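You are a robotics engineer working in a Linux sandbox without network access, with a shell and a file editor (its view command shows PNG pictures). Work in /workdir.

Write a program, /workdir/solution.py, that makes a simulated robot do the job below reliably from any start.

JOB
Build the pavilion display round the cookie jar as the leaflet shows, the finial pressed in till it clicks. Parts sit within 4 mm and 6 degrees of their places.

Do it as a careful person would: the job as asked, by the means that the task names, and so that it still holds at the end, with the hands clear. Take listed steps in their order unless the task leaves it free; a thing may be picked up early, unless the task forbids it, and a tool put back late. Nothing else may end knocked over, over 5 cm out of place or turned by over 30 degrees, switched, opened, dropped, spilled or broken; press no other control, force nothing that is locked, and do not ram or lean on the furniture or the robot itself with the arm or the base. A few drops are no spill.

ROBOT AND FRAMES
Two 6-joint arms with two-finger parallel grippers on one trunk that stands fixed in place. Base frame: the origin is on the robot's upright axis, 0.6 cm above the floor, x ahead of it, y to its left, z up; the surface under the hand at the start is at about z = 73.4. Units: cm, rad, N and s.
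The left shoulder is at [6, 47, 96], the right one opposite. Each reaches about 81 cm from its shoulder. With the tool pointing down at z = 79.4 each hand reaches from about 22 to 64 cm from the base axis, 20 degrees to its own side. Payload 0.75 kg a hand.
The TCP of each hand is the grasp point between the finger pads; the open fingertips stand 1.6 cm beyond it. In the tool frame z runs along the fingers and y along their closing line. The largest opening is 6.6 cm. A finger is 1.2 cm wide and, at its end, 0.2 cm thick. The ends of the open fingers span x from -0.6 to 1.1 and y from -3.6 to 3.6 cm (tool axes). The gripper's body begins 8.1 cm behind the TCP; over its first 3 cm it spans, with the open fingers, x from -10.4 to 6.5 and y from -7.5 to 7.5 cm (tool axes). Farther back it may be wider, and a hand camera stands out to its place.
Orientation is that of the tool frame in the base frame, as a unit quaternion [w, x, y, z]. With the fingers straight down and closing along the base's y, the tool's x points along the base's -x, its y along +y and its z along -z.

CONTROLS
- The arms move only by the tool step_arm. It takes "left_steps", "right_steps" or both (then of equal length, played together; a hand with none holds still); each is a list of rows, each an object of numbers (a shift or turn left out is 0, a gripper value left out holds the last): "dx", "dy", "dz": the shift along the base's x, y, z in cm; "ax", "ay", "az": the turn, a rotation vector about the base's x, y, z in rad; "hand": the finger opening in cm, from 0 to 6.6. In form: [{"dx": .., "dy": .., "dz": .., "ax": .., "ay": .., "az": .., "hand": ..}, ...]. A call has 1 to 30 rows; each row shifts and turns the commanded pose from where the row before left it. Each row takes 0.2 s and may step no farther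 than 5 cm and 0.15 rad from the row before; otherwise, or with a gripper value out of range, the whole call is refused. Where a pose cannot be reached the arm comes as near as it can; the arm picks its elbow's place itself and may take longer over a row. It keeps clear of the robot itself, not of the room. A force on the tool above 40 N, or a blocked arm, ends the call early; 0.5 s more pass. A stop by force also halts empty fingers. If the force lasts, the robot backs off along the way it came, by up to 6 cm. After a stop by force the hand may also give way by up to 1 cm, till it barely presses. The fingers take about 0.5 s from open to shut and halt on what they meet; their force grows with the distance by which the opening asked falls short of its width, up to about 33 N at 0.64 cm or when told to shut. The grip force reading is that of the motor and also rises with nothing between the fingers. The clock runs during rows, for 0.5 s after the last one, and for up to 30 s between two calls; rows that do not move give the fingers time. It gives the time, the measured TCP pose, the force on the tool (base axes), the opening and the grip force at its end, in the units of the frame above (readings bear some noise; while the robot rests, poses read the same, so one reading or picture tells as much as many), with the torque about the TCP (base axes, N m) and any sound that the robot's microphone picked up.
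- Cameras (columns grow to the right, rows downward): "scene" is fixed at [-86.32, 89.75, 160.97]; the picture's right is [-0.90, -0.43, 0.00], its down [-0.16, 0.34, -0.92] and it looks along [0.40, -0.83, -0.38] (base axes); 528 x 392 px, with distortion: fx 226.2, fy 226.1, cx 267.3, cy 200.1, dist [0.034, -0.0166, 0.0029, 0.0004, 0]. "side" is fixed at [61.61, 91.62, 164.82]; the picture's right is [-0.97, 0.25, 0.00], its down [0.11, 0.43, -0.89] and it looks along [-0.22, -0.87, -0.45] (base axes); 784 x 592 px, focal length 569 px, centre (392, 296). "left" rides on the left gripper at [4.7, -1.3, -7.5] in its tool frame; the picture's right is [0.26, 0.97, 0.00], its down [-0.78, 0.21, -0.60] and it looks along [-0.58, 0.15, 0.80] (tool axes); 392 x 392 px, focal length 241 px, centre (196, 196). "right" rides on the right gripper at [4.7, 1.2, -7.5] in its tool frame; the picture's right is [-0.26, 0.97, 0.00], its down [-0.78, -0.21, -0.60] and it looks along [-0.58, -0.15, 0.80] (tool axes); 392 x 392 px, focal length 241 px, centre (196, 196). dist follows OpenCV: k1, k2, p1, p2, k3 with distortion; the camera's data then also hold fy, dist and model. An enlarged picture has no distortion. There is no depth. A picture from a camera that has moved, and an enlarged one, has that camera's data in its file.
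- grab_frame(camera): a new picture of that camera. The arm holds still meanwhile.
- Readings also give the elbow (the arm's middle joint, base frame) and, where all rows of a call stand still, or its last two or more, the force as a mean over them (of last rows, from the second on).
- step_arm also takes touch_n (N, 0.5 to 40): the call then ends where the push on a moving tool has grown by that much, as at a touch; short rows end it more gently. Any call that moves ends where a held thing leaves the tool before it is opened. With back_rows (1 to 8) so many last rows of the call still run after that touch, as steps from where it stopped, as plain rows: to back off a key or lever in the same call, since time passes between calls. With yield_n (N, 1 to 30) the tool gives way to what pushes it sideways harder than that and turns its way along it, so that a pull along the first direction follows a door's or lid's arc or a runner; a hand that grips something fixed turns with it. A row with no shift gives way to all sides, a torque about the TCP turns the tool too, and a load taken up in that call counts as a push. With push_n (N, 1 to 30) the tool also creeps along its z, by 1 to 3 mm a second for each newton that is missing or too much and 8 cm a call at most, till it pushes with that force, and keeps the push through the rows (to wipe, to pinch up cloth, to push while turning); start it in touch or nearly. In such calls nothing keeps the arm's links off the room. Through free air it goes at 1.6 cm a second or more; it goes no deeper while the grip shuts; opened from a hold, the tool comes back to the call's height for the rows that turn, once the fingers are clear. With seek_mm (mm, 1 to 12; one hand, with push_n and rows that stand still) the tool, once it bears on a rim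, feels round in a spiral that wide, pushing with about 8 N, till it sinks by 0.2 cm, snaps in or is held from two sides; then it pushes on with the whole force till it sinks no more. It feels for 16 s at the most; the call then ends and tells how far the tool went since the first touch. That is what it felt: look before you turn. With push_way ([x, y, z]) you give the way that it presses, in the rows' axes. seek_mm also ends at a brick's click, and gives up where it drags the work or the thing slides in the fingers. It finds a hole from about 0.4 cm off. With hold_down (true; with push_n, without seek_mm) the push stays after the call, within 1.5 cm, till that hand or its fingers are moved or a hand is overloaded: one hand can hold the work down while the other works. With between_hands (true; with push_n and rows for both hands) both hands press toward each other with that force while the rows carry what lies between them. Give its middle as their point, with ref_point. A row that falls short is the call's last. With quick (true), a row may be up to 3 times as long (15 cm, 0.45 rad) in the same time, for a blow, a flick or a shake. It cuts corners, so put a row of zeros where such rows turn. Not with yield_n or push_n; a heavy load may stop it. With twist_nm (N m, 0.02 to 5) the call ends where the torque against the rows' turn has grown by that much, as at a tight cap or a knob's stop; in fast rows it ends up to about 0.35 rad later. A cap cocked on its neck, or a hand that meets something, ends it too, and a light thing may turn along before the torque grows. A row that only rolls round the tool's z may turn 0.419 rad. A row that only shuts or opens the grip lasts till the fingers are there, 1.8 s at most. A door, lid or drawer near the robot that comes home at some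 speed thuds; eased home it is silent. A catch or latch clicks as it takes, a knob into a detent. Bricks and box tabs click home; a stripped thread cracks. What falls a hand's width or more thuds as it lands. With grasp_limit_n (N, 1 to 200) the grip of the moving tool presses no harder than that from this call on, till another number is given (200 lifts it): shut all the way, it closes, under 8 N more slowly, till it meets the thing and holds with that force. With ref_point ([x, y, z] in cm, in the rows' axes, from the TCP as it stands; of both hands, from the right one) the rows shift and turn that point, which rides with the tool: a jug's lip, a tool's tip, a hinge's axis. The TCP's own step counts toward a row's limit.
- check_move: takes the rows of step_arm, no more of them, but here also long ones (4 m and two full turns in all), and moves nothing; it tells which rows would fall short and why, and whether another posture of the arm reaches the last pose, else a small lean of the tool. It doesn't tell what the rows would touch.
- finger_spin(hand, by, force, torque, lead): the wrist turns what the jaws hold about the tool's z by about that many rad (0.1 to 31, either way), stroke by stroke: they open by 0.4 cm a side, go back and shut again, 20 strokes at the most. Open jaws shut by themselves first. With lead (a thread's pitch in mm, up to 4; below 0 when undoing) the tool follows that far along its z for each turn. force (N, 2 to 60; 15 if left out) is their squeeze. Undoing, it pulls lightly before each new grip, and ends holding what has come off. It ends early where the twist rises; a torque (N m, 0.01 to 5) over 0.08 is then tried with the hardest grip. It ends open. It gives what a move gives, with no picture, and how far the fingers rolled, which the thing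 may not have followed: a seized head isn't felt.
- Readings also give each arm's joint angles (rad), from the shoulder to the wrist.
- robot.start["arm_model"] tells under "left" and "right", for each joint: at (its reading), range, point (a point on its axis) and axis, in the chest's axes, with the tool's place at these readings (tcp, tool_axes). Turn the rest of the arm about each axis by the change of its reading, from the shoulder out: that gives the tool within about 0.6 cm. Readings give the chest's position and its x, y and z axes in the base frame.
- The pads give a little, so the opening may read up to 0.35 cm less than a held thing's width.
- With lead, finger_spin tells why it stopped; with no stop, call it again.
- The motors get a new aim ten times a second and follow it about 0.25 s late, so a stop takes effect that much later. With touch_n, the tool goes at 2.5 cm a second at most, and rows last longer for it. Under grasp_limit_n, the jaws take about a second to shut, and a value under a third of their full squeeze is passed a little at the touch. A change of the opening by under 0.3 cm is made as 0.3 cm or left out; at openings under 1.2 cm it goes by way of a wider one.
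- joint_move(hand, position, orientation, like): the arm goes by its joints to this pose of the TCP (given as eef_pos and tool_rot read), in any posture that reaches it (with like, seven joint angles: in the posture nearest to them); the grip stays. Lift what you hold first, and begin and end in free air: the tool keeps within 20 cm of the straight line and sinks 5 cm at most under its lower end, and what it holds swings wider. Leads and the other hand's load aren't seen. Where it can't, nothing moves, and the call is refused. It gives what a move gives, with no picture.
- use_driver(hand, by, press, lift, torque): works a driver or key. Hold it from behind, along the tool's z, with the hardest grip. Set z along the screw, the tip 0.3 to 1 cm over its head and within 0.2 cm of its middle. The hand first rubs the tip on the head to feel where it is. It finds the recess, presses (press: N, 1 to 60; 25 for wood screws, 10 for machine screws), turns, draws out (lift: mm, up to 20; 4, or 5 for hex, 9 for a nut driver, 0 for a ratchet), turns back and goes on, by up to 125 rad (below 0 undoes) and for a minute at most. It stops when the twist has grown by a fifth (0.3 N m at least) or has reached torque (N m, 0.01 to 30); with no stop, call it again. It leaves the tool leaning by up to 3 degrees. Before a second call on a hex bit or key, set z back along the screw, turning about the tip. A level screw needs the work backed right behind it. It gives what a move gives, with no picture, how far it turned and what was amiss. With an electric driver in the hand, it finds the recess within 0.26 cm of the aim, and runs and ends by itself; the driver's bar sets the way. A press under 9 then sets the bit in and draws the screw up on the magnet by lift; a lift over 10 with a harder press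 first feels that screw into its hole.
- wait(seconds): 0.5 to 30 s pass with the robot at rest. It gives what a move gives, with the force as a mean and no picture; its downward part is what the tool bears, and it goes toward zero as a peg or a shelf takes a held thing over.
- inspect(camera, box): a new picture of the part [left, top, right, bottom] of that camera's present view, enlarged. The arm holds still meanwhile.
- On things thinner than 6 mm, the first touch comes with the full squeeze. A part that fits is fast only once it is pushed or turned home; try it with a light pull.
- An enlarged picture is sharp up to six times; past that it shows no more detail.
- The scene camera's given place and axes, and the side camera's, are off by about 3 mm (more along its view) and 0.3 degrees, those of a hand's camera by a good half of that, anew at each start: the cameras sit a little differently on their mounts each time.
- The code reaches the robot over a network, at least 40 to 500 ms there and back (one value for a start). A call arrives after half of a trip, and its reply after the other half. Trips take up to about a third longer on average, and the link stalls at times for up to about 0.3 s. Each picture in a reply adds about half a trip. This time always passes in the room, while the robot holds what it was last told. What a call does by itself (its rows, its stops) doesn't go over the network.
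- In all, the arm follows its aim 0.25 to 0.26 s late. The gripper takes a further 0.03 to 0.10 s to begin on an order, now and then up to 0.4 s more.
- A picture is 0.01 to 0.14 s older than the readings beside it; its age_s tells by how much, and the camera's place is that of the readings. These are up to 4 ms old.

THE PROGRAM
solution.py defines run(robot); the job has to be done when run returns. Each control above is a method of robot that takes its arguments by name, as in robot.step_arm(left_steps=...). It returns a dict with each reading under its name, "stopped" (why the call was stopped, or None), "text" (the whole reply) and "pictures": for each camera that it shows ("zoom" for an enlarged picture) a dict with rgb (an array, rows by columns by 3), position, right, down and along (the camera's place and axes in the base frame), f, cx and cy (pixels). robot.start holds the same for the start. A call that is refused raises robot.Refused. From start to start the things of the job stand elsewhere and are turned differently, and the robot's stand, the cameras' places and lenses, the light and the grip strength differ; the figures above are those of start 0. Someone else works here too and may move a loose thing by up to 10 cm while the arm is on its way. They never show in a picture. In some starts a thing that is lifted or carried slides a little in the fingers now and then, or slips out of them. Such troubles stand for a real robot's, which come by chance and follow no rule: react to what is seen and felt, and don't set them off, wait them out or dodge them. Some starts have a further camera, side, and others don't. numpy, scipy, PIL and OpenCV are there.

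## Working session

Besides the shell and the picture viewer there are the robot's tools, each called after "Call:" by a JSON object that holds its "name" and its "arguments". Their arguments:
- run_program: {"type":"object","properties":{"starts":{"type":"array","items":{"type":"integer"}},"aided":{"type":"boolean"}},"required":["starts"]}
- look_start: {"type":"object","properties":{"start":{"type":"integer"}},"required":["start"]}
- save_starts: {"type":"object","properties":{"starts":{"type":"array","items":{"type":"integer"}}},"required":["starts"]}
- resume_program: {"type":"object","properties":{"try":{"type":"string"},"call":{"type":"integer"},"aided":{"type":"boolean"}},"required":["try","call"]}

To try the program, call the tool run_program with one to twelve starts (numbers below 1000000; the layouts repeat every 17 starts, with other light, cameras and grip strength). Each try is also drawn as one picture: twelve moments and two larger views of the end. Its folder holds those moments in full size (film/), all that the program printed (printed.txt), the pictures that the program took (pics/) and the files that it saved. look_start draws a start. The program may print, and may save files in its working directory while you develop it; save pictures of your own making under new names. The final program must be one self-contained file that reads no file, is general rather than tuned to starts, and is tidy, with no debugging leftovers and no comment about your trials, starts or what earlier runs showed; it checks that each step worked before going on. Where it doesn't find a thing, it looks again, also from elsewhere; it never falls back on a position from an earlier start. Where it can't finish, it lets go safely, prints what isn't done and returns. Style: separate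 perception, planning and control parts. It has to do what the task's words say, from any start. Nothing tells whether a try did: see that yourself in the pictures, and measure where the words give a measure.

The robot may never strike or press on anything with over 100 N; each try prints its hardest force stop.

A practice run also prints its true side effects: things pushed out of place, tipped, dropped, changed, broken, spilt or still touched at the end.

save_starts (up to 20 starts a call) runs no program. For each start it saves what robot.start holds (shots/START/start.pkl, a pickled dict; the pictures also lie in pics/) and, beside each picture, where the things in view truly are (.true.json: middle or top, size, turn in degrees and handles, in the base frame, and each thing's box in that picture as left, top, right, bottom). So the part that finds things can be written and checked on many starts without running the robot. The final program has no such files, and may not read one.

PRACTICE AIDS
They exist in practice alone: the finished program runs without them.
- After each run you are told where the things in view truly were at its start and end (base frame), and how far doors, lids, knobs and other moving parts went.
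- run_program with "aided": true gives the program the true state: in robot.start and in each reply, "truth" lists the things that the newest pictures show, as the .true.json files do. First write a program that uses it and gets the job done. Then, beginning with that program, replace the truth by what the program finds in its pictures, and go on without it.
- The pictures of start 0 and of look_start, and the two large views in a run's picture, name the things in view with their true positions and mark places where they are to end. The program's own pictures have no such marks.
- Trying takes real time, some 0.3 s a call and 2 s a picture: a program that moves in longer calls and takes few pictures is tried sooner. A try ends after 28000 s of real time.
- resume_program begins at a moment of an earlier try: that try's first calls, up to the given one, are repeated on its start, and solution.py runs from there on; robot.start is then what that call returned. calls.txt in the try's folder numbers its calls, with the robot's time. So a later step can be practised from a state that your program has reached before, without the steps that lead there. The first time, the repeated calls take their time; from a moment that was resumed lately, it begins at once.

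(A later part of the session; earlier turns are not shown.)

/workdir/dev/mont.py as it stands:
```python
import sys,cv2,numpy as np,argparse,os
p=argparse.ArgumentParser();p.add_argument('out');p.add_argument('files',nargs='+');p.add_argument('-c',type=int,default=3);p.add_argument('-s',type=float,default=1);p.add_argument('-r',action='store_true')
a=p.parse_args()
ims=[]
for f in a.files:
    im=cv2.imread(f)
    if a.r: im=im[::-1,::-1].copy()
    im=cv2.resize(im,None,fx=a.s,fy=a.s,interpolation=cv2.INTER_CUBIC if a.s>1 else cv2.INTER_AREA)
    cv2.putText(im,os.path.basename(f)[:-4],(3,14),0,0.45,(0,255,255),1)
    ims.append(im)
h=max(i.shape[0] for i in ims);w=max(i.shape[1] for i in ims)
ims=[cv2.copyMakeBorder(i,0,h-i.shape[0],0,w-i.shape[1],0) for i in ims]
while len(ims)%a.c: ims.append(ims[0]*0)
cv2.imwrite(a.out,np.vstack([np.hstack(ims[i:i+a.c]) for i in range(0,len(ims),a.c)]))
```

Call:
{"name": "run_program", "arguments": {"starts": [170000,170001,170003,170004,39,170007,170010,170012,170013,170015,17,22], "aided": true}}

```text
start 170000: the program ran to its end; ended at 1061 s after 750 calls; force stops 0; side effects: none; picture: runs/018_start170000/film.png
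truly, at the start (base frame, cm): pavilion plinth middle [52.3, -35.3, 74.4], turned 176.0 degrees; post middle [30.6, 12.1, 81.6], turned -89.0 degrees; post middle [30.7, 7.6, 81.6], turned -89.0 degrees; post middle [30.8, 3.1, 81.6], turned -89.0 degrees; post middle [30.8, -1.4, 81.6], turned -89.0 degrees; cookie jar middle [35.9, -34.7, 75.9], turned -91.0 degrees; long beam middle [48.8, -13.9, 73.8], turned -125.0 degrees; long beam middle [54.8, 4.8, 73.8], turned 68.0 degrees; short beam middle [28.8, -22.1, 73.8], turned -103.0 degrees; short beam middle [66.9, -15.3, 73.8], turned 127.0 degrees; wide roof middle [49.2, -63.9, 75.7], turned 111.0 degrees; steep roof middle [28.1, -51.2, 77.6], turned -152.0 degrees; finial middle [52.7, 8.0, 73.8], turned -125.0 degrees; post holder middle [30.8, 3.1, 74.2], turned -89.0 degrees
truly, at the end (base frame, cm): pavilion plinth middle [52.3, -35.3, 74.4], turned 176.0 degrees; post middle [45.0, -41.0, 82.0], turned -93.0 degrees; post middle [45.6, -31.1, 82.0], turned -93.0 degrees; post middle [58.9, -41.9, 82.0], turned -137.0 degrees; post middle [59.6, -31.9, 82.0], turned -137.0 degrees; cookie jar middle [52.3, -36.5, 77.9], turned -106.0 degrees; long beam middle [52.6, -31.5, 86.6], turned 176.0 degrees; long beam middle [52.0, -41.4, 86.6], turned 176.0 degrees; short beam middle [59.3, -36.8, 88.2], turned 86.0 degrees; short beam middle [45.3, -36.1, 88.2], turned 87.0 degrees; wide roof middle [52.2, -36.4, 91.7], turned 176.0 degrees; steep roof middle [52.3, -36.4, 97.2], turned 176.0 degrees; finial middle [31.1, -9.4, 73.8], turned -80.0 degrees
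Stopped, because the fingers met something on the way to the finial. Not in place: finial.

start 170001: the program ran to its end; ended at 968 s after 706 calls; force stops 0; side effects: none; picture: runs/018_start170001/film.png
truly, at the start (base frame, cm): pavilion plinth middle [35.9, -26.2, 76.0], turned -1.0 degrees; post middle [29.7, 7.1, 83.2], turned -91.0 degrees; post middle [29.6, 2.6, 83.2], turned -91.0 degrees; post middle [29.6, -1.9, 83.2], turned -91.0 degrees; post middle [29.5, -6.4, 83.2], turned -91.0 degrees; cookie jar middle [30.0, -47.4, 77.5], turned -59.0 degrees; long beam middle [63.6, -23.4, 75.4], turned -45.0 degrees; long beam middle [66.8, -5.1, 75.4], turned 74.0 degrees; short beam middle [51.2, -9.2, 75.4], turned -138.0 degrees; short beam middle [51.1, 4.2, 75.4], turned 7.0 degrees; wide roof middle [51.8, -57.6, 77.3], turned 54.0 degrees; steep roof middle [29.7, -62.7, 79.2], turned 153.0 degrees; finial middle [52.1, -33.4, 75.4], turned 107.0 degrees; post holder middle [29.6, -1.9, 75.8], turned -91.0 degrees
truly, at the end (base frame, cm): pavilion plinth middle [36.0, -26.2, 76.0], turned -1.0 degrees; post middle [28.9, -29.9, 83.6], turned -164.0 degrees; post middle [29.1, -19.9, 83.6], turned -106.0 degrees; post middle [43.1, -20.1, 83.6], turned -137.0 degrees; post middle [42.9, -30.1, 83.6], turned -120.0 degrees; cookie jar middle [35.9, -25.1, 79.5], turned -32.0 degrees; long beam middle [35.9, -30.0, 88.2], turned 179.0 degrees; long beam middle [36.1, -20.0, 88.2], turned 179.0 degrees; short beam middle [43.0, -25.1, 89.8], turned -91.0 degrees; short beam middle [29.0, -24.9, 89.8], turned -91.0 degrees; wide roof middle [35.9, -25.0, 93.3], turned 0.0 degrees; steep roof middle [35.9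, -25.0, 98.8], turned 179.0 degrees; finial middle [35.9, -25.0, 104.5], turned -162.0 degrees
The pavilion is built, and the finial has clicked in.

start 170003: the program ran to its end; ended at 1077 s after 796 calls; force stops 0; side effects: none; picture: runs/018_start170003/film.png
truly, at the start (base frame, cm): pavilion plinth middle [50.3, -6.2, 75.7], turned -91.0 degrees; post middle [39.0, 28.4, 82.9], turned -95.0 degrees; post middle [38.7, 24.0, 82.9], turned -95.0 degrees; post middle [38.3, 19.5, 82.9], turned -95.0 degrees; post middle [37.9, 15.0, 82.9], turned -95.0 degrees; cookie jar middle [50.5, -24.2, 77.2], turned 38.0 degrees; long beam middle [36.4, -8.9, 75.1], turned 83.0 degrees; long beam middle [60.3, 11.8, 75.1], turned -29.0 degrees; short beam middle [67.9, -11.4, 75.1], turned -65.0 degrees; short beam middle [59.4, 26.5, 75.1], turned -108.0 degrees; wide roof middle [55.8, -50.2, 77.0], turned -47.0 degrees; steep roof middle [35.0, -39.2, 78.9], turned -115.0 degrees; finial middle [31.4, -11.5, 75.1], turned -71.0 degrees; post holder middle [38.3, 19.5, 75.5], turned -95.0 degrees
truly, at the end (base frame, cm): pavilion plinth middle [50.2, -6.2, 75.7], turned -92.0 degrees; post middle [46.7, 0.9, 83.3], turned -61.0 degrees; post middle [46.2, -13.1, 83.3], turned 28.0 degrees; post middle [56.7, 0.6, 83.3], turned 118.0 degrees; post middle [56.2, -13.4, 83.3], turned -168.0 degrees; cookie jar middle [51.5, -6.2, 79.2], turned 20.0 degrees; long beam middle [56.4, -6.4, 87.9], turned 88.0 degrees; long beam middle [46.5, -6.1, 87.9], turned -92.0 degrees; short beam middle [51.3, -13.3, 89.5], turned 179.0 degrees; short beam middle [51.6, 0.7, 89.5], turned -2.0 degrees; wide roof middle [51.4, -6.3, 93.0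], turned 88.0 degrees; steep roof middle [51.3, -6.4, 98.5], turned 88.0 degrees; finial middle [51.3, -6.4, 104.2], turned -92.0 degrees
The pavilion is built, and the finial has clicked in.

start 170004: the program ran to its end; ended at 1266 s after 738 calls; force stops 0; side effects: none; picture: runs/018_start170004/film.png
truly, at the start (base frame, cm): pavilion plinth middle [50.0, -39.9, 75.2], turned -6.0 degrees; post middle [33.4, 12.1, 82.3], turned -105.0 degrees; post middle [32.2, 7.8, 82.3], turned -105.0 degrees; post middle [31.0, 3.5, 82.3], turned -105.0 degrees; post middle [29.9, -0.9, 82.3], turned -105.0 degrees; cookie jar middle [39.3, -23.2, 76.6], turned -134.0 degrees; long beam middle [52.8, 8.5, 74.6], turned -29.0 degrees; long beam middle [63.7, -17.0, 74.6], turned 106.0 degrees; short beam middle [50.4, -15.1, 74.6], turned 87.0 degrees; short beam middle [39.5, 12.0, 74.6], turned -94.0 degrees; wide roof middle [39.0, -68.2, 76.5], turned 86.0 degrees; steep roof middle [28.7, -46.2, 78.3], turned -83.0 degrees; post holder middle [31.0, 3.5, 75.0], turned -105.0 degrees; pavilion leaflet middle [74.0, -55.8, 87.0], turned -94.0 degrees
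truly, at the end (base frame, cm): pavilion plinth middle [50.0, -39.9, 75.2], turned -6.0 degrees; post middle [42.7, -42.8, 82.7], turned -98.0 degrees; post middle [43.8, -32.9, 82.7], turned -112.0 degrees; post middle [56.6, -44.4, 82.7], turned -158.0 degrees; post middle [57.7, -34.5, 82.7], turned -157.0 degrees; cookie jar middle [50.1, -38.7, 78.6], turned -162.0 degrees; long beam middle [49.7, -43.7, 87.3], turned 173.0 degrees; long beam middle [50.8, -33.7, 87.3], turned -7.0 degrees; short beam middle [57.1, -39.5, 88.9], turned 84.0 degrees; short beam middle [43.2, -37.9, 88.9], turned -97.0 degrees; wide roof middle [50.1, -38.6, 92.4], turned 173.0 degrees; steep roof middle [50.1, -38.7, 97.9], turned -7.0 degrees; finial middle [50.1, -38.7, 103.6], turned 91.0 degrees
The pavilion is built, and the finial has clicked in.

start 39: the program ran to its end; ended at 1192 s after 852 calls; force stops 0; side effects: none; picture: runs/018_start39/film.png
truly, at the start (base frame, cm): pavilion plinth middle [45.4, -19.9, 76.0], turned 77.0 degrees; post middle [40.2, 23.6, 83.2], turned -100.0 degrees; post middle [39.4, 19.1, 83.2], turned -100.0 degrees; post middle [38.6, 14.7, 83.2], turned -100.0 degrees; post middle [37.8, 10.3, 83.2], turned -100.0 degrees; cookie jar middle [59.6, -27.5, 77.5], turned -161.0 degrees; long beam middle [51.4, 14.9, 75.4], turned 92.0 degrees; long beam middle [70.5, -12.8, 75.4], turned 60.0 degrees; short beam middle [58.9, 4.3, 75.4], turned 98.0 degrees; short beam middle [66.1, 20.0, 75.4], turned 73.0 degrees; wide roof middle [46.3, -45.5, 77.3], turned 83.0 degrees; steep roof middle [28.6, -48.0, 79.2], turned 179.0 degrees; finial middle [30.1, -15.9, 75.4], turned 137.0 degrees; post holder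 middle [38.6, 14.7, 75.8], turned -100.0 degrees
truly, at the end (base frame, cm): pavilion plinth middle [45.4, -19.9, 76.0], turned 77.0 degrees; post middle [41.0, -11.7, 83.6], turned -71.0 degrees; post middle [37.8, -25.3, 83.6], turned 134.0 degrees; post middle [47.5, -27.6, 83.6], turned 150.0 degrees; post middle [50.7, -13.9, 83.6], turned -164.0 degrees; cookie jar middle [44.3, -19.6, 79.5], turned -145.0 degrees; long beam middle [49.1, -20.7, 88.2], turned -103.0 degrees; long beam middle [39.3, -18.5, 88.2], turned 77.0 degrees; short beam middle [42.6, -26.5, 89.8], turned -13.0 degrees; short beam middle [45.9, -12.8, 89.8], turned 167.0 degrees; wide roof middle [44.2, -19.7, 93.3], turned 77.0 degrees; steep roof middle [44.2, -19.7, 98.8], turned -103.0 degrees; finial middle [44.2, -19.7, 104.5], turned -112.0 degrees
The pavilion is built, and the finial has clicked in.

start 170007: the program ran to its end; ended at 1373 s after 1135 calls; force stops 0; side effects: none; picture: runs/018_start170007/film.png
truly, at the start (base frame, cm): pavilion plinth middle [47.1, -12.7, 75.1], turned -178.0 degrees; post middle [28.3, 19.2, 82.2], turned -68.0 degrees; post middle [30.0, 15.1, 82.2], turned -68.0 degrees; post middle [31.6, 10.9, 82.2], turned -68.0 degrees; post middle [33.3, 6.7, 82.2], turned -68.0 degrees; long beam middle [39.9, 16.2, 74.5], turned 93.0 degrees; long beam middle [46.6, 12.6, 74.5], turned -81.0 degrees; short beam middle [63.7, -0.1, 74.5], turned 65.0 degrees; short beam middle [66.1, 15.9, 74.5], turned 38.0 degrees; wide roof middle [56.0, -56.8, 76.4], turned 105.0 degrees; steep roof middle [45.3, -36.0, 78.2], turned 162.0 degrees; finial middle [42.4, 22.9, 74.5], turned -55.0 degrees; post holder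 middle [31.6, 10.9, 74.9], turned -68.0 degrees
truly, at the end (base frame, cm): pavilion plinth middle [47.1, -12.7, 75.1], turned -178.0 degrees; post middle [39.9, -9.2, 82.6], turned -10.0 degrees; post middle [40.3, -19.2, 82.6], turned -149.0 degrees; post middle [54.4, -18.6, 82.6], turned -88.0 degrees; post middle [53.9, -8.6, 82.6], turned -102.0 degrees; cookie jar middle [47.2, -13.9, 78.5], turned 139.0 degrees; long beam middle [46.9, -8.9, 87.3], turned 2.0 degrees; long beam middle [47.3, -18.8, 87.3], turned -178.0 degrees; wide roof middle [47.1, -13.9, 92.3], turned -178.0 degrees; steep roof middle [47.1, -13.9, 97.8], turned -178.0 degrees; finial middle [47.1, -13.9, 103.6], turned -33.0 degrees
The pavilion is built, and the finial has clicked in.

start 170010: the program ran to its end; ended at 946 s after 728 calls; force stops 0; side effects: none; picture: runs/018_start170010/film.png
truly, at the start (base frame, cm): pavilion plinth middle [39.1, -27.3, 76.4], turned -164.0 degrees; post middle [32.2, 13.7, 83.5], turned -80.0 degrees; post middle [32.9, 9.3, 83.5], turned -80.0 degrees; post middle [33.6, 4.8, 83.5], turned -80.0 degrees; post middle [34.4, 0.4, 83.5], turned -80.0 degrees; cookie jar middle [61.5, -29.3, 77.8], turned -35.0 degrees; long beam middle [36.5, -11.5, 75.8], turned -10.0 degrees; long beam middle [51.0, 5.8, 75.8], turned -106.0 degrees; short beam middle [58.5, 3.2, 75.8], turned 93.0 degrees; short beam middle [63.4, -13.2, 75.8], turned 110.0 degrees; wide roof middle [50.0, -56.8, 77.7], turned 71.0 degrees; steep roof middle [30.5, -51.7, 79.5], turned 24.0 degrees; finial middle [43.4, 14.9, 75.8], turned 165.0 degrees; post holder middle [33.6, 4.8, 76.2], turned -80.0 degrees
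truly, at the end (base frame, cm): pavilion plinth middle [39.1, -27.3, 76.4], turned -164.0 degrees; post middle [34.1, -35.2, 83.9], turned -74.0 degrees; post middle [31.3, -25.5, 83.9], turned -58.0 degrees; post middle [47.6, -31.4, 83.9], turned -120.0 degrees; post middle [44.9, -21.7, 83.9], turned -119.0 degrees; cookie jar middle [39.5, -28.5, 79.8], turned -22.0 degrees; long beam middle [38.1, -23.6, 88.6], turned 16.0 degrees; wide roof middle [39.4, -28.4, 93.6], turned 16.0 degrees; steep roof middle [39.3, -28.4, 99.1], turned 16.0 degrees; finial middle [39.3, -28.4, 104.9], turned 130.0 degrees
The pavilion is built, and the finial has clicked in.

start 170012: the program ran to its end; ended at 1612 s after 1008 calls; force stops 0; side effects: none; picture: runs/018_start170012/film.png
truly, at the start (base frame, cm): pavilion plinth middle [39.4, -12.2, 74.9], turned 2.0 degrees; post middle [39.2, 22.6, 82.1], turned -94.0 degrees; post middle [38.9, 18.1, 82.1], turned -94.0 degrees; post middle [38.6, 13.6, 82.1], turned -94.0 degrees; post middle [38.3, 9.1, 82.1], turned -94.0 degrees; cookie jar middle [36.9, -29.3, 76.4], turned -33.0 degrees; long beam middle [55.6, 11.7, 74.3], turned 67.0 degrees; long beam middle [55.1, 27.7, 74.3], turned -159.0 degrees; short beam middle [70.7, 16.4, 74.3], turned 148.0 degrees; short beam middle [58.7, -7.3, 74.3], turned 137.0 degrees; wide roof middle [53.8, -39.0, 76.2], turned 85.0 degrees; steep roof middle [35.9, -49.4, 78.1], turned 18.0 degrees; finial middle [59.4, -16.8, 74.3], turned 110.0 degrees; post holder middle [38.6, 13.6, 74.7], turned -94.0 degrees
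truly, at the end (base frame, cm): pavilion plinth middle [39.4, -12.2, 74.9], turned 2.0 degrees; post middle [32.5, -16.3, 82.5], turned 17.0 degrees; post middle [46.2, -5.8, 82.5], turned -59.0 degrees; post middle [32.2, -6.2, 82.5], turned -118.0 degrees; post middle [46.5, -15.8, 82.5], turned -148.0 degrees; cookie jar middle [39.4, -10.9, 78.4], turned -8.0 degrees; long beam middle [49.5, 12.0, 74.3], turned 98.0 degrees; long beam middle [39.2, -6.0, 87.1], turned -178.0 degrees; short beam middle [70.7, 16.4, 74.3], turned 148.0 degrees; short beam middle [58.7, -7.3, 74.3], turned 137.0 degrees; wide roof middle [53.8, -39.0, 76.2], turned 85.0 degrees; steep roof middle [35.9, -49.4, 78.1], turned 18.0 degrees; finial middle [59.4, -16.8, 74.3], turned 110.0 degrees
Stopped, because a step made no headway. Not in place: long beam, short beam, short beam, wide roof, steep roof, finial.

start 170013: the program ran to its end; ended at 1414 s after 1206 calls; force stops 0; side effects: joglo finial is still touched; picture: runs/018_start170013/film.png
truly, at the start (base frame, cm): pavilion plinth middle [35.4, -21.1, 74.9], turned 83.0 degrees; post middle [33.9, 13.9, 82.0], turned -77.0 degrees; post middle [34.9, 9.5, 82.0], turned -77.0 degrees; post middle [36.0, 5.2, 82.0], turned -77.0 degrees; post middle [37.0, 0.8, 82.0], turned -77.0 degrees; cookie jar middle [52.3, -35.4, 76.3], turned -141.0 degrees; long beam middle [49.6, -20.8, 74.3], turned -83.0 degrees; long beam middle [61.2, -3.6, 74.3], turned -103.0 degrees; short beam middle [45.8, 21.8, 74.3], turned -27.0 degrees; short beam middle [51.4, 5.7, 74.3], turned -95.0 degrees; wide roof middle [44.4, -56.3, 76.2], turned -99.0 degrees; steep roof middle [26.5, -59.1, 78.0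], turned 162.0 degrees; finial middle [60.3, -21.8, 74.3], turned -24.0 degrees; post holder middle [36.0, 5.2, 74.7], turned -77.0 degrees
truly, at the end (base frame, cm): pavilion plinth middle [35.4, -21.1, 74.9], turned 83.0 degrees; post middle [28.4, -27.4, 82.4], turned -161.0 degrees; post middle [38.4, -28.5, 82.4], turned -158.0 degrees; post middle [30.0, -13.5, 82.4], turned -111.0 degrees; post middle [39.9, -14.6, 82.4], turned -86.0 degrees; cookie jar middle [34.1, -21.1, 78.3], turned -126.0 degrees; long beam middle [39.1, -21.5, 87.1], turned -96.0 degrees; long beam middle [29.2, -20.4, 87.1], turned 84.0 degrees; short beam middle [35.0, -14.1, 88.7], turned 174.0 degrees; short beam middle [33.4, -28.0, 88.7], turned 174.0 degrees; wide roof middle [34.1, -21.1, 92.2], turned 83.0 degrees; steep roof middle [64.4, -22.8, 77.6], turned 156.0 degrees; finial middle [33.5, -21.0, 105.7], turned -104.0 degrees; post holder middle [36.0, 5.2, 74.7], turned -77.0 degrees

start 170015: the program ran to its end; ended at 1307 s after 811 calls; force stops 0; side effects: none; picture: runs/018_start170015/film.png
truly, at the start (base frame, cm): pavilion plinth middle [41.3, -31.9, 75.1], turned 174.0 degrees; post middle [34.2, 10.9, 82.2], turned -102.0 degrees; post middle [33.2, 6.5, 82.2], turned -102.0 degrees; post middle [32.3, 2.1, 82.2], turned -102.0 degrees; post middle [31.3, -2.3, 82.2], turned -102.0 degrees; cookie jar middle [60.4, -34.9, 76.5], turned -120.0 degrees; long beam middle [50.8, 21.5, 74.5], turned -2.0 degrees; long beam middle [47.3, 8.6, 74.5], turned -38.0 degrees; short beam middle [32.0, 27.2, 74.5], turned -127.0 degrees; short beam middle [69.6, -21.5, 74.5], turned 161.0 degrees; wide roof middle [54.2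, -57.8, 76.4], turned -86.0 degrees; steep roof middle [36.8, -50.4, 78.2], turned -169.0 degrees; finial middle [33.3, -12.5, 74.5], turned -178.0 degrees; post holder middle [32.3, 2.1, 74.9], turned -102.0 degrees
truly, at the end (base frame, cm): pavilion plinth middle [41.3, -31.8, 75.1], turned 174.0 degrees; post middle [33.7, -37.3, 82.6], turned 159.0 degrees; post middle [34.7, -27.4, 82.6], turned -83.0 degrees; post middle [47.7, -38.7, 82.6], turned -157.0 degrees; post middle [48.6, -28.7, 82.6], turned -142.0 degrees; cookie jar middle [41.2, -33.1, 78.5], turned -86.0 degrees; long beam middle [40.7, -38.0, 87.3], turned 174.0 degrees; long beam middle [41.7, -28.0, 87.3], turned 174.0 degrees; short beam middle [48.1, -33.7, 88.9], turned -95.0 degrees; short beam middle [34.3, -32.3, 88.9], turned -96.0 degrees; wide roof middle [41.1, -32.9, 92.4], turned -6.0 degrees; steep roof middle [41.1, -32.9, 97.8], turned 175.0 degrees; finial middle [41.1, -32.9, 103.6], turned -131.0 degrees
The pavilion is built, and the finial has clicked in.

start 17: the program ran to its end; ended at 2250 s after 1732 calls; force stops 0; side effects: none; picture: runs/018_start17/film.png
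truly, at the start (base frame, cm): pavilion plinth middle [15.3, -65.6, 76.2], turned 131.0 degrees; post middle [33.5, -16.8, 83.4], turned -134.0 degrees; post middle [30.4, -20.0, 83.4], turned -134.0 degrees; post middle [27.2, -23.3, 83.4], turned -134.0 degrees; post middle [24.1, -26.5, 83.4], turned -134.0 degrees; long beam middle [27.9, -48.1, 75.6], turned -170.0 degrees; long beam middle [45.4, -39.1, 75.6], turned 23.0 degrees; short beam middle [39.8, -61.8, 75.6], turned 82.0 degrees; wide roof middle [-7.1, -83.7, 77.5], turned 65.0 degrees; steep roof middle [-16.4, -73.0, 80.6], turned 162.0 degrees; finial middle [46.2, -35.3, 75.6], turned -170.0 degrees; post holder middle [27.2, -23.3, 76.0], turned -134.0 degrees
truly, at the end (base frame, cm): pavilion plinth middle [15.3, -65.6, 76.2], turned 131.0 degrees; post middle [33.5, -16.8, 83.4], turned -134.0 degrees; post middle [30.4, -20.0, 83.4], turned -134.0 degrees; post middle [27.2, -23.3, 83.4], turned -134.0 degrees; post middle [24.1, -26.5, 83.4], turned -134.0 degrees; long beam middle [27.9, -48.1, 75.6], turned -170.0 degrees; long beam middle [45.4, -39.1, 75.6], turned 23.0 degrees; short beam middle [39.8, -61.8, 75.6], turned 82.0 degrees; wide roof middle [-7.1, -83.7, 77.5], turned 65.0 degrees; steep roof middle [-16.4, -73.0, 80.6], turned 162.0 degrees; finial middle [46.2, -35.3, 75.6], turned -170.0 degrees; post holder middle [27.2, -23.3, 76.0], turned -134.0 degrees
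Stopped, because the plinth cannot be found. Not in place: cookie jar, post, post, post, post, long beam, long beam, short beam, short beam, wide roof, steep roof, finial.

start 22: the program ran to its end; ended at 163 s after 97 calls; force stops 0; side effects: none; picture: runs/018_start22/film.png
truly, at the start (base frame, cm): pavilion plinth middle [67.3, -22.0, 75.6], turned 122.0 degrees; post middle [32.9, 5.0, 82.8], turned -55.0 degrees; post middle [35.5, 1.4, 82.8], turned -55.0 degrees; post middle [38.0, -2.3, 82.8], turned -55.0 degrees; post middle [40.6, -6.0, 82.8], turned -55.0 degrees; cookie jar middle [82.7, -17.4, 77.1], turned -116.0 degrees; long beam middle [46.9, 6.8, 75.0], turned 137.0 degrees; long beam middle [80.0, 0.8, 75.0], turned 105.0 degrees; short beam middle [59.8, 4.6, 75.0], turned 143.0 degrees; short beam middle [53.7, 20.8, 75.0], turned 118.0 degrees; wide roof middle [86.0, -39.5, 76.9], turned 128.0 degrees; steep roof middle [75.3, -53.8, 78.8], turned -136.0 degrees; finial middle [53.6, -30.0, 75.0], turned -178.0 degrees; post holder middle [38.0, -2.3, 75.4], turned -55.0 degrees
truly, at the end (base frame, cm): pavilion plinth middle [54.6, -27.2, 75.5], turned 124.0 degrees; post middle [32.9, 5.0, 82.8], turned -55.0 degrees; post middle [35.5, 1.4, 82.8], turned -55.0 degrees; post middle [38.0, -2.3, 82.8], turned -55.0 degrees; post middle [40.6, -6.0, 82.8], turned -55.0 degrees; cookie jar middle [82.7, -17.4, 77.1], turned -116.0 degrees; long beam middle [46.9, 6.8, 75.0], turned 137.0 degrees; long beam middle [80.0, 0.8, 75.0], turned 105.0 degrees; short beam middle [59.8, 4.6, 75.0], turned 143.0 degrees; short beam middle [53.7, 20.8, 75.0], turned 118.0 degrees; wide roof middle [86.0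, -39.5, 76.9], turned 128.0 degrees; steep roof middle [75.3, -53.8, 78.8], turned -136.0 degrees; finial middle [63.7, -42.5, 75.0], turned -66.0 degrees
Stopped, because no cookie jar can be brought to its seat. Not in place: cookie jar, post, post, post, post, long beam, long beam, short beam, short beam, wide roof, steep roof, finial.
```

```bash
cd /workdir; cat dev/skim.sh dev/seg.sh; sh dev/skim.sh 018 | cut -c1-900; grep -c ok /tmp/syn.txt; grep FAIL /tmp/syn.txt | sed -E 's/ [a-z]{2}:[lr][0-9]+\([0-9.]*\)( |$)/ /g; s/ [a-z]{2}:[lr][0-9]+\([0-9.]*\)( |$)/ /g'
```

```text
for d in $(ls -d /workdir/runs/$1_start* | sort -V); do echo "== $(basename $d) $(grep -E 'END' $d/out.txt)"; grep -E "SETBACK|SEARCH|HALT|!!|Error|RETRY|ABANDON|REFUSED" $d/out.txt | grep -v "heard: snap" | sed -E 's/ +/ /g' | cut -c1-110 | tr '\n' ';'; echo; done
awk -v a=$2 -v b=$3 '{n=substr($1,2)+0; if(n>=a&&n<=b)print}' /workdir/runs/$1/out.txt | sed -E 's/ +/ /g; s/\[ /[/g; s/ (post|jar|long|short)[0-3]?=(9[0-9]|100|8[0-9])( |$)/ /g; s/ (post|jar|long|short)[0-3]?=(9[0-9]|100|8[0-9])( |$)/ /g' | cut -c1-${4:-220}
== 018_start17 [1732] END t=2250 real=2023 cpu=147
[70] SEARCH plinth None;[163] SEARCH wide None;[259] SEARCH steep None;[356] SEARCH holder [ 28.61 -27.41 72.36];[364] SEARCH jar [ 37.43 -57.08 76.69];[482] SEARCH long0 [ 46.03 -44.42 71.87];[489] SEARCH short1 [ 40.95 -65.56 72.84];[611] SETBACK the plinth cannot be found;[663] SEARCH plinth [ 17.36 -73.82 72.43];[787] SEARCH holder [ 28.44 -27.77 72.37];[795] SEARCH long0 [ 46.05 -44.55 71.93];[801] SETBACK the plinth cannot be found;[853] SEARCH plinth [ 14.33 -69.76 72.49];[970] SEARCH holder [ 28.67 -27.9 72.4 ];[978] SEARCH long0 [ 45.97 -44.68 71.95];[984] SETBACK the plinth cannot be found;[1036] SEARCH plinth [ 15.24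 -69.5 72.55];[1158] SEARCH holder [ 28.73 -27.9 72.39];[1166] SEARCH long0 [ 46.13 -44.4 71.93];[1172] SETBACK the plinth cannot be found;[1224] SEARCH plinth [ 14.69 -69.39 72.58];[1346] SEARCH holder [ 28.75 -27.89 72.39];[1354] SEARCH long0 [ 46.19 -44.68 71.95
== 018_start22 [97] END t=162 real=160 cpu=18
[92] SEARCH plinth [ 52.62 -28.33 75.43];[96] SETBACK no cookie jar can be brought to its seat;[96] SETBACK no cookie jar can be brought to its seat;[96] SETBACK no cookie jar can be brought to its seat;[96] SETBACK no cookie jar can be brought to its seat;[96] SETBACK no cookie jar can be brought to its seat;[96] SETBACK no cookie jar can be brought to its seat;[96] SETBACK no cookie jar can be brought to its seat;
== 018_start39 [852] END t=1192 real=1578 cpu=74
[100] SETBACK the short beam is not where it was;[114] SEARCH short1 [63.88 22.2 75.29];[132] SEARCH short1 [56.95 25.04 75.27];
== 018_start170000 [750] END t=1061 real=1121 cpu=57
[108] SEARCH short1 [ 60.6 -19.96 73.69];[686] SETBACK the fingers met something on the way to the finial;[697] SETBACK the fingers met something on the way to the finial;[708] SETBACK the fingers met something on the way to the finial;[720] SETBACK the fingers met something on the way to the finial;[728] SETBACK the fingers met something on the way to the finial;[737] SETBACK the fingers met something on the way to the finial;[749] SETBACK the fingers met something on the way to the finial;
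== 018_start170001 [706] END t=968 real=1353 cpu=49
[105] SEARCH long1 [59.26 -6.19 75.34];[599] SETBACK the steep roof is not where it was;[599] SEARCH steep [ 31.75 -66.38 79.16];
== 018_start170003 [796] END t=1077 real=1573 cpu=57
[109] SEARCH short0 [ 60.43 -15.04 75.35];[351] RETRY post1;[577] SEARCH short0 [ 54.57 -18.97 75.21];
== 018_start170004 [738] END t=1266 real=1619 cpu=90
[106] SEARCH long0 [ 56.06 -19.26 74.51];[510] SEARCH leafle [ 74.27 -55.93 87. ];[657] SETBACK no finial can be brought to its seat;
== 018_start170007 [1135] END t=1373 real=2105 cpu=83
[121] SEARCH short0 [56.4 2.81 74.34];[172] SEARCH short1 [59.2 19.23 74.3 ];[462] RETRY long0;[484] RETRY long0;[505] RETRY long0;[527] RETRY long0;[545] RETRY long0;[565] RETRY long0;[569] SETBACK the long beam would not go in;[592] RETRY long0;[616] RETRY long0;[632] RETRY long0;[658] RETRY long0;[676] RETRY long0;[696] RETRY long0;[699] SETBACK the long beam would not go in;[718] SETBACK the long beam is not where it was;[785] SEARCH long0 [44.52 8.46 74.32];[867] SETBACK the short beam is not where it was;
== 018_start170010 [728] END t=946 real=1314 cpu=59
[109] SEARCH short0 [ 55.98 -15.48 75.73];[500] SETBACK the short beam is not where it was;[513] SEARCH short1 [43.05 -6.76 75.75];
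== 018_start170012 [1008] END t=1612 real=1307 cpu=112
[58] SEARCH holder [38.8 15.69 75.03];[120] SEARCH long0 [47.86 12.04 74.46];[166] SEARCH long1 [55.08 23.06 74.47];[183] SEARCH long1 [58.42 32.98 74.41];[200] SEARCH long1 [55.33 27.37 74.42];[216] SEARCH long1 [56.37 27.01 74.41];[232] SEARCH long1 [54.93 26.07 74.4 ];[249] SEARCH long1 [54.26 25.02 74.4 ];[266] SEARCH long1 [53.51 23.76 74.4 ];[283] SEARCH long1 [52.54 22.69 74.4 ];[300] SEARCH long1 [51.56 21.36 74.39];[317] SEARCH long1 [55. 26.88 74.4 ];[335] SEARCH long1 [52.12 22.65 74.39];[352] SEARCH long1 [52.42 21.09 74.38];[368] SEARCH long1 [54.7 26.82 74.38];[385] SETBACK a step made no headway;[385] SEARCH long1 [52.96 22.28 74.37];[726] SEARCH long0 [45.14 12.45 74.33];[746] SEARCH long0 [48.68 10.54 74.33];[766] SEARCH long0 [50.36 11.46 74.32];[783] SEARCH long0 [46.69 9.67 74.32];[803] SEARCH long0 [48.35 12.16 74.32];[821] SEARCH long0 [45.6 12.06 74.32];[840] SEARC
== 018_start170013 [1206] END t=1414 real=1900 cpu=75
[65] SETBACK the cookie jar is not where it was;[145] RETRY post0;[371] !! step_arm stopped in row 7 (right hand): the held thing left the tool; the commanded pose is now the m;[371] SETBACK the right arm stopped short;[373] SEARCH long1 [ 49.36 -21.37 89.83];[544] SEARCH holder [35.12 9.29 74.65];[748] RETRY finial;[758] SETBACK the finial does not show in the fingers;[767] SETBACK the finial does not show in the fingers;[779] SETBACK something lies under the finial;[789] SETBACK something lies under the finial;[789] ABANDON finial right cost 3.3 lean 0.32>1.27 open 3.8 at [ 60.77 -21.91 76.34] to plinth [ 0. 0. 28.7] t;[798] SETBACK the finial could not be set down where it should go;[798] SEARCH finial [ 61.01 -21.8 76.3 ];[852] RETRY finial;[884] RETRY finial;[914] RETRY finial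;[945] RETRY finial;[975] RETRY finial;[1001] RETRY finial;[1008] SETBACK the finial would not go in;[1037] 
== 018_start170015 [811] END t=1307 real=1870 cpu=64
[683] SETBACK the finial is not where it was;[747] RETRY finial;[761] RETRY finial;[775] RETRY finial;
61
111 FAIL 18s po:r1(0.5) lo:l5(0.0)* <NO SHORT BEAM CAN BE BROUGHT TO ITS SEAT>
117 FAIL 21s DRAW-lo:l[-7.  4.] DRAW-sh:r[-8. -2.] po:r2(0.6) lo:l5(0.3)* wi:r0(0.0) <NO FINIAL CAN BE BROUGHT TO ITS SEAT>
121 FAIL 26s st:r0(0.0)* fi:r0(0.0>0.0)* DRAW-pl:r[-16.  -6.] po:r3(0.8) lo:l7(0.6)* lo:l7(0.8)* sh:l4(0.3)* sh:l4(0.5)* <THE RIGHT ARM HAS NO CLEAR WAY> <THE WIDE ROOF COULD NOT BE SET DOWN WHERE IT SHOULD GO> <NO WIDE ROOF CAN BE FOUND>
129 FAIL 22s po:r1(0.5) lo:l4(0.1)* lo:l7(0.6)* sh:l10(0.9)* <NO FINIAL CAN BE BROUGHT TO ITS SEAT>
137 FAIL 17s po:l0(0.1) lo:l9(0.3)* wi:r0(0.0) <NO FINIAL CAN BE BROUGHT TO ITS SEAT>
142 FAIL 29s lo:l14(0.6)* DRAW-sh:l[-8.  1.] po:l1(0.4) DRAW-lo:l[-3.  8.] DRAW-lo:l[ 8. -1.] DRAW-lo:l[5. 1.] DRAW-lo:l[-1. -3.] DRAW-lo:l[3. 1.] lo:l16(0.0)* <LOOP>
165 FAIL 26s po:l0(0.3) <NO LONG BEAM CAN BE BROUGHT TO ITS SEAT>
```

```bash
cd /workdir; sh dev/seg.sh 018_start170013 540 800 200 | grep -v "glide\|settle"
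```

```text
[544] see #544l plinth=95w long0=95 #543r plinth=90w post0=74 
[544] see #544l #543r short1=94/0.17(-0.2,-0.2,0.0) #544l #543r 
[544] DONE [0.01 0. 0. -0. 0. 0. ]
[544] SEARCH holder [35.12 9.29 74.65]
[548] see #547l plinth=98w short0=99w #547SPOT:holder87/102(0.2,-0.3,-0.1)
[548] PICK short0 right cost 5.4 lean 0.75>0.75 open 3.8 at [51.59 5.32 74.21] to plinth [7. 0. 15.2] t=700 real=710 cpu=47
[551] see #551r holder?54 short0=100w
[557] see #557r short0=100w
[562] held 1.48
[566] SET short0 right cost 5.4 lean 0.75>0.75 open 3.8 at [51.7 5.41 75.64] to plinth [7. 0. 15.2] t=726 real=726 cpu=47
[567] see #567r short0=87w/0.15(0.2,-0.5,0.1)
[571] see #571l plinth=89w leafle=100w wide=87w steep=85w post3=79 short0=81w/0.09(-0.0,-0.4,-0.1) finial=94
[574] see #574l plinth=93w long0=93 short0=99w/0.10(-0.1,-0.4,-0.1) #573r plinth=95w short0=99w/0.03(-0.1,-0.3,-0.1)
[574] misfit [-0.27 0.06 5.02] [-0.28 0. 5.18] inhand [-0.1 0. -0.16 0. 0. -0. ]
[578] see #578l plinth=94w long0=92 short0=100w/0.11(-0.1,-0.3,-0.0) #577r plinth=83w/0.21(-1.3,-0.2,-0.1) short0=95w/0.01(-0.1,-0.3,-0.0)
[578] misfit [-0.02 -0.03 2.85] [-0.02 -0.1 2.94] inhand [-0.1 0. -0.1 0. 0. -0. ]
[583] see #583l plinth=92w long0=92 short0=100w/0.08(-0.1,-0.4,-0.1) #582r plinth=98w short0=87w/0.02(-0.1,-0.4,-0.1)
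[583] misfit [-0.06 0.12 1.69] [-0.07 0.04 1.74] inhand [-0.1 -0.01 -0.08 0. 0. -0. ]
[588] letgo [0.02 -0.01 -0.08] [0.02 -0.04 -0.09]
[595] see #595l plinth=96w long0=98 #594r plinth=89w long1=87 
[595] see #595l #594r #595l #594r 
[595] DONE [0.01 -0.01 0.03 -0. -0. -0. ]
[595] PICK wide right cost 0.3 lean 0.15>0.15 open 5.8 at [44.03 -56.78 76.04] to plinth [-0. 0. 16.] t=764 real=783 cpu=50
[599] see #599r wide=99w/0.21(-0.4,-0.5,-0.2) steep=100
[602] see #602r wide=100w steep=94
[608] held 3.56
[611] SET wide right cost 0.3 lean 0.15>0.15 open 5.8 at [43.92 -56.69 77.32] to plinth [-0. 0. 16.] t=789 real=798 cpu=50
[612] see #612r wide=97w/0.05(-0.3,-0.4,-0.0)
[618] see #618l plinth=91w leafle=72w wide=95w/0.18(-0.0,-0.3,-0.0) steep=100 long0=98 
[621] see #621l plinth=93w long0=98 wide=97w/0.13(-0.1,-0.4,-0.1) #620r wide=98w/0.10(-0.1,-0.4,-0.1)
[621] misfit [-0.14 -0.08 3.45] [-0.13 -0.05 3.39] [-0.1 -0.08 3.51] [-0.09 -0.05 3.45] inhand [0.02 0.01 -0.08 -0. 0. -0. ]
[625] see #625l plinth=88w long0=80 wide=95w/0.07(-0.0,-0.4,-0.1) #624r wide=98w/0.04(-0.1,-0.4,-0.1)
[625] misfit [-0.18 -0.14 1.13] [-0.18 -0.15 1.05] [-0.19 -0.14 1.23] [-0.2 -0.15 1.15] inhand [0.04 0.01 -0.1 -0. 0.01 -0. ]
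[634] see #634l plinth=89w jar=76 wide=95w/0.04(0.0,-0.4,-0.1) #633r wide=96w/0.03(-0.0,-0.4,-0.1)
[634] misfit [-0.13 -0.1 0.22] [-0.14 -0.15 0.14] [-0.19 -0.1 0.29] [-0.2 -0.14 0.22] inhand [0.03 0. -0.09 -0. 0.01 -0. ]
[636] letgo [0.08 -0.08 -0.02] [0.08 -0.09 0.01] [0.06 -0.08 -0.01] [0.06 -0.09 0.02]
[643] see #643l plinth=91w long0=89 #642r plinth=98w
[643] see #643l wide=95 #642r wide=100 #643l wide=94 #642r wide=100
[643] DONE [0.04 0.01 0.01 0. -0. -0. ]
[643] PICK steep right cost 0.1 lean 0.15>0.15 open 3.7 at [26.14 -59.3 77.93] to plinth [-0. 0. 19.6] t=833 real=901 cpu=52
[648] see #648r steep=84w
[651] see #651r steep=87w
[656] held 1.48
[658] SET steep right cost 0.1 lean 0.15>0.15 open 3.7 at [26.19 -59.27 79.15] to plinth [-0. 0. 19.6] t=860 real=916 cpu=52
[659] see #659r steep=90w/0.08(-0.4,-0.1,0.0)
[663] see #663l plinth=94w/0.28(-1.3,-0.2,-0.1) wide=94 steep=98w/0.23(-0.0,-0.2,-0.0) holder=100w/0.17(0.1,-0.3,-0.1) 
[665] see #665l plinth=97w wide=100 steep=95w/0.17(0.1,-0.1,-0.0) #664r plinth=100w wide=100 steep=78w/0.03(0.0,-0.2,-0.1)
[665] misfit [-0.19 0.03 4.5 ] [-0.2 0.04 4.4 ] [-0.19 0.03 4.53] [-0.19 0.04 4.43] inhand [-0.12 0.01 0.02 0. -0.01 -0. ]
[669] see #669l plinth=100w wide=100 steep=86w/0.11(0.0,-0.1,-0.1) #668r plinth=100w wide=100 steep=74w/0.01(0.0,-0.1,-0.1)
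[669] misfit [-0.03 -0.02 2.32] [-0.03 -0.05 2.35] [-0.06 -0.02 2.3 ] [-0.06 -0.04 2.33] inhand [-0.13 0. 0.05 0. -0.01 -0. ]
[675] see #675l plinth=100w wide=99 steep=82w/0.09(0.1,-0.1,-0.1) #674r plinth=100w wide=100 steep=72w/0.03(0.1,-0.2,-0.1)
[675] misfit [-0.09 0.03 1.41] [-0.08 0.05 1.4 ] [-0.06 0.02 1.38] [-0.06 0.04 1.37] inhand [-0.13 -0. 0.07 0. -0.02 -0. ]
[680] letgo [0.01 0.05 -0.07] [0.01 0.06 -0.05] [0.02 0.05 -0.09] [0.02 0.06 -0.07]
[687] see #687l plinth=91w wide=100 #686r plinth=82w wide=100
[687] see #687l steep=87/0.25(0.0,-0.1,-0.1) #686r steep?49 #687l steep=86 #686r steep?46
[687] DONE [-0.03 -0.03 -0. 0. -0. 0. ]
[687] PICK finial right cost 3.3 lean 0.30>1.27 open 3.8 at [60.27 -22.27 74.17] to plinth [0. 0. 28.7] t=896 real=1128 cpu=55
[690] see #690r leafle=92/0.29(-0.3,-0.8,0.0) finial=91w/0.24(-0.0,-0.5,-0.1)
[695] see #695r finial=86w
[706] held 1.46
[710] SET finial right cost 3.3 lean 0.30>1.27 open 3.8 at [60.35 -22.16 75.65] to plinth [0. 0. 28.7] t=930 real=1146 cpu=55
[711] see #711r finial=93w/0.23(0.1,-0.6,-0.3)
[715] see #715l plinth=84w/0.28(-1.3,-0.2,-0.1) leafle=85w wide=91 steep=82 finial=89w/0.15(0.1,-0.1,0.0)
[718] see #718l plinth=94w wide=100 steep=92 finial=89w/0.05(0.0,-0.3,-0.1) #717r plinth=82w steep=82 finial=93w/0.04(0.0,-0.1,-0.0)
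[718] misfit [-0.02 0.07 3.87] inhand [-0.11 -0.01 0.21 -0. -0. -0. ]
[722] see #722l plinth=93w wide=100 steep=93 finial=90w/0.07(0.0,-0.1,-0.0) #721r plinth=75 steep=85 finial=86w/0.03(0.0,-0.1,-0.0)
[722] misfit [-0.13 0.06 1.31] inhand [-0.11 0. 0.18 0. -0.01 -0. ]
[729] see #729l plinth=90w wide=100 steep=89 finial=91w/0.06(0.0,-0.1,0.0) #728r plinth=87 steep=99 finial=92w/0.02(0.0,-0.1,0.0)
[729] misfit [-0.02 -0.03 0.52] inhand [-0.12 0.01 0.11 -0. 0.01 -0.01]
[748] press False 0.17:1,5 0.41:2,5 0.37:1,8 0.35:2,9 0.38:6,12 0.41:7,13 0.39:8,14 0.52:8,17 0.65:6,19 0.64:2,20 0.88:3,18 1.05:2,20 1.33:3,21 1.36:2,23 1.33:2,24 1.45:3,26 1.46:4,28 1.97:4,19 2.55:1
[748] RETRY finial
[758] see #758l plinth?25w wide=79 steep!6 finial!22w #757r plinth?17w steep?15 finial!39w
[758] SETBACK the finial does not show in the fingers
[758] SET finial right cost 3.3 lean 1.27>1.27 open 3.8 at [34.03 -21.36 105.53] to plinth [0. 0. 28.7] t=979 real=1548 cpu=57
[759] see #759r finial!35w
[763] see #763l plinth?54w leafle=81w/0.16 wide=91 steep!7 finial!24w
[767] see #767l plinth?30w wide=100 steep!5 finial!28w #766r plinth?22w steep?12 finial!30w
[767] SETBACK the finial does not show in the fingers
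[767] LAY finial right cost 3.3 lean 1.27>0.30 open 3.8 at [34.02 -21.14 107.39] to table [61.36 -22.77 0.75] t=993 real=1565 cpu=58
[768] see #768r finial!26w
[772] see #772r finial!29w
[779] SETBACK something lies under the finial
[779] LAY finial right cost 3.3 lean 0.32>0.30 open 3.8 at [60.68 -21.97 76.38] to table [61.36 -22.77 0.75] t=1015 real=1588 cpu=58
[780] see #780r finial!34w
[782] see #782r finial!33w
[789] SETBACK something lies under the finial
[789] ABANDON finial right cost 3.3 lean 0.32>1.27 open 3.8 at [60.77 -21.91 76.34] to plinth [0. 0. 28.7] t=1024 real=1599 cpu=58
[792] LOSE finial
[798] SETBACK the finial could not be set down where it should go
[798] SEARCH finial [61.01 -21.8 76.3 ]
```

```bash
cd /workdir; grep -h "press" runs/018_*/out.txt | cut -c1-330; sh dev/seg.sh 018_start170013 722 758 200 | grep  "glide\|settle"; sed -n '728,750p' runs/018_start170013/calls.txt | cut -c1-250; cd runs/018_start170013; python ../../dev/mont.py /tmp/m.jpg f0728.jpg f0729.jpg f0757.jpg f0758.jpg -c 4 -s 480
```

```text
[697]   press True 0.14:1,5 0.33:0,3 0.47:2,7 0.50:3,10 0.49:2,10 0.50:3,13 0.44:2,13 0.48:4,14 0.58:4,13 0.58:1,3
[787]   press True 0.18:3,4 0.35:4,6 0.35:1,6 0.36:8,10 0.39:11,12 0.35:15,13 0.35:8,12 0.35:6,13 0.28:8,10 0.36:8,11 0.35:5,13 0.31:7,13 0.43:1,16 0.40:4,20 0.40:1,17 0.92:8,19 0.92:4,19 0.89:5,18 0.99:1,18 1.12:6,22 1.12:11,8
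[729]   press True 0.17:2,4 0.37:2,4 0.47:10,16 0.46:7,15 0.49:12,19 0.44:7,18 0.49:6,19 0.49:5,13 0.56:6,14 0.65:7,25 0.63:4,6
[1126]   press True 0.18:24,1 0.50:25,2 0.43:10,-2 0.46:4,-2 0.45:0,-2 0.27:11,-5 0.21:12,-5 -0.16:16,-5 -0.25:18,-3 -0.29:21,-3 -0.26:6,1 -0.14:13,-2 -0.08:0,3 0.19:4,4 0.42:7,5 0.40:6,7 0.42:2,8 0.45:13,13 0.40:9,4 0.40:1,7 0.44:2,8 0.45:1,10 0.40:8,8 0.40:6,8 0.44:11,9 0.49:14,8 0.36:14,8 0.47:8,12 0.36:11,19 0.54:8,13 0.62:4
[719]   press True 0.15:12,1 0.23:11,3 0.29:12,6 0.27:8,8 0.29:8,9 0.24:6,5 0.24:4,6 0.30:8,8 0.26:8,11 0.26:5,14 0.33:9,15 0.44:4,19 0.44:2,6
[748]   press False 0.17:1,5 0.41:2,5 0.37:1,8 0.35:2,9 0.38:6,12 0.41:7,13 0.39:8,14 0.52:8,17 0.65:6,19 0.64:2,20 0.88:3,18 1.05:2,20 1.33:3,21 1.36:2,23 1.33:2,24 1.45:3,26 1.46:4,28 1.97:4,19 2.55:10,0
[852]   press False 0.07:4,3 0.23:1,3 0.41:2,4 0.67:2,1 0.74:1,5 1.07:2,4 1.33:1,4 1.58:2,4 1.92:2,3 1.92:2,-0
[884]   press False 0.22:1,4 0.50:1,4 0.77:2,5 1.06:2,4 1.23:1,3 1.41:2,4 1.71:1,5 2.03:1,4 2.00:2,0
[914]   press False 0.17:2,5 0.37:1,4 0.65:2,4 0.93:1,5 1.19:1,4 1.32:2,4 1.55:1,4 1.80:2,5 1.80:4,2
[945]   press False 0.26:2,5 0.43:1,3 0.76:2,4 0.91:1,4 1.23:2,4 1.53:1,4 1.71:1,3 1.91:4,-2
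[975]   press False 0.22:1,4 0.38:1,4 0.61:1,4 0.94:1,4 1.07:2,3 1.43:0,4 1.85:3,3 1.78:5,-0
[1001]   press False 0.19:2,4 0.48:2,3 0.73:3,3 0.99:2,3 1.29:2,4 1.47:2,4 1.79:2,4 1.89:1,4 1.92:1,0
[1037]   press False 0.30:1,4 0.52:2,4 0.76:2,3 1.03:2,4 1.21:1,3 1.42:2,3 1.75:1,3 2.05:1,4 2.19:4,1
[1068]   press False 0.24:2,4 0.57:2,4 0.74:1,5 1.02:1,5 1.27:1,3 1.51:2,4 1.82:2,2 1.82:2,-1
[1100]   press False 0.24:2,4 0.55:2,4 0.80:1,5 1.14:1,5 1.44:1,4 1.69:3,3 1.87:1,4 1.91:4,-1
[1134]   press False 0.39:2,4 0.60:2,4 0.82:1,4 1.13:2,4 1.42:0,5 1.68:1,4 1.88:2,4 1.93:5,-0
[1166]   press False 0.20:6,1 0.41:3,2 0.51:1,4 0.71:1,2 0.89:2,2 1.14:2,4 1.41:1,5 1.71:2,4 1.84:2,3 2.12:1,4 2.16:3,-1
[1199]   press False 0.22:1,4 0.57:3,2 0.63:2,4 0.97:2,4 1.15:1,3 1.37:1,4 1.56:2,4 1.89:2,4 1.92:2,-2
[801]   press True 0.22:16,3 0.27:13,4 0.31:9,2 0.33:14,8 0.33:4,3 0.34:6,7 0.34:1,6 0.33:1,4 0.37:2,10 0.37:2,12 0.50:6,12 0.50:3,10
[843]   press True 0.09:2,3 0.28:2,5 0.33:1,6 0.34:3,8 0.33:1,8 0.36:1,10 0.33:2,10 0.33:1,12 0.28:2,16 0.29:4,18 0.32:2,16 0.32:0,17 0.32:3,20 0.32:3,20 0.60:1,19 0.77:6,23 0.98:5,24 0.92:2,3
[725] settle True 3 [-0.04 -0.01 -0.17]
[727] glide -0.07 2 [-0.05 -0.02 -0.08] [0.6 -1.5 4.3]
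[756] glide 0.05 8 [0.06 -0.04 -0.05] [0.5 2.6 -8.6]
[758] glide 0.05 0 [0. 0. -0.05] [0.5 2.6 -8.6]
728 954.1 s grab_frame
729 954.3 s inspect
730 955.4 s step_arm
731 956.3 s step_arm
732 957.1 s step_arm
733 958.0 s step_arm
734 958.8 s step_arm
735 959.6 s step_arm
736 960.5 s step_arm
737 961.3 s step_arm
738 962.1 s step_arm
739 963.0 s step_arm
740 963.8 s step_arm
741 964.6 s step_arm
742 965.5 s step_arm
743 966.3 s step_arm
744 967.1 s step_arm
745 968.0 s step_arm
746 968.8 s step_arm
747 969.7 s step_arm
748 970.7 s step_arm
749 972.0 s step_arm
750 973.0 s step_armTraceback (most recent call last):
  File "/workdir/runs/018_start170013/../../dev/mont.py", line 8, in <module>
    im=cv2.resize(im,None,fx=a.s,fy=a.s,interpolation=cv2.INTER_CUBIC if a.s>1 else cv2.INTER_AREA)
cv2.error: OpenCV(4.12.0) /io/opencv/modules/core/src/alloc.cpp:73: error: (-4:Insufficient memory) Failed to allocate 283115520000 bytes in function 'OutOfMemoryError'
```

View /tmp/m.jpg

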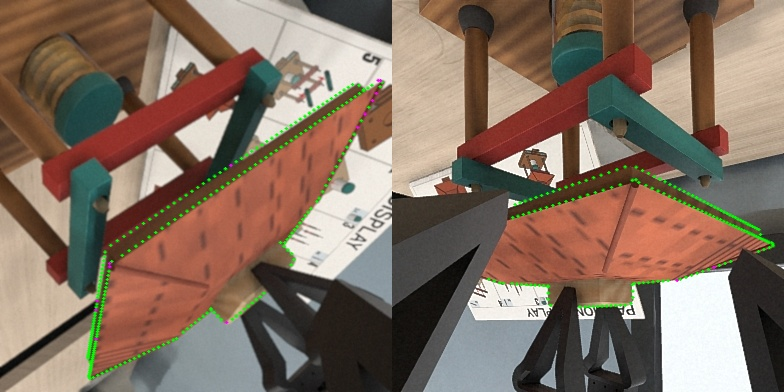

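```bash
cd /workdir/runs/018_start170013; python ../../dev/mont.py /tmp/m.jpg f0728.jpg f0729.jpg f0757.jpg f0758.jpg -c 4 -s 0.6
```

```text
(no output)
```

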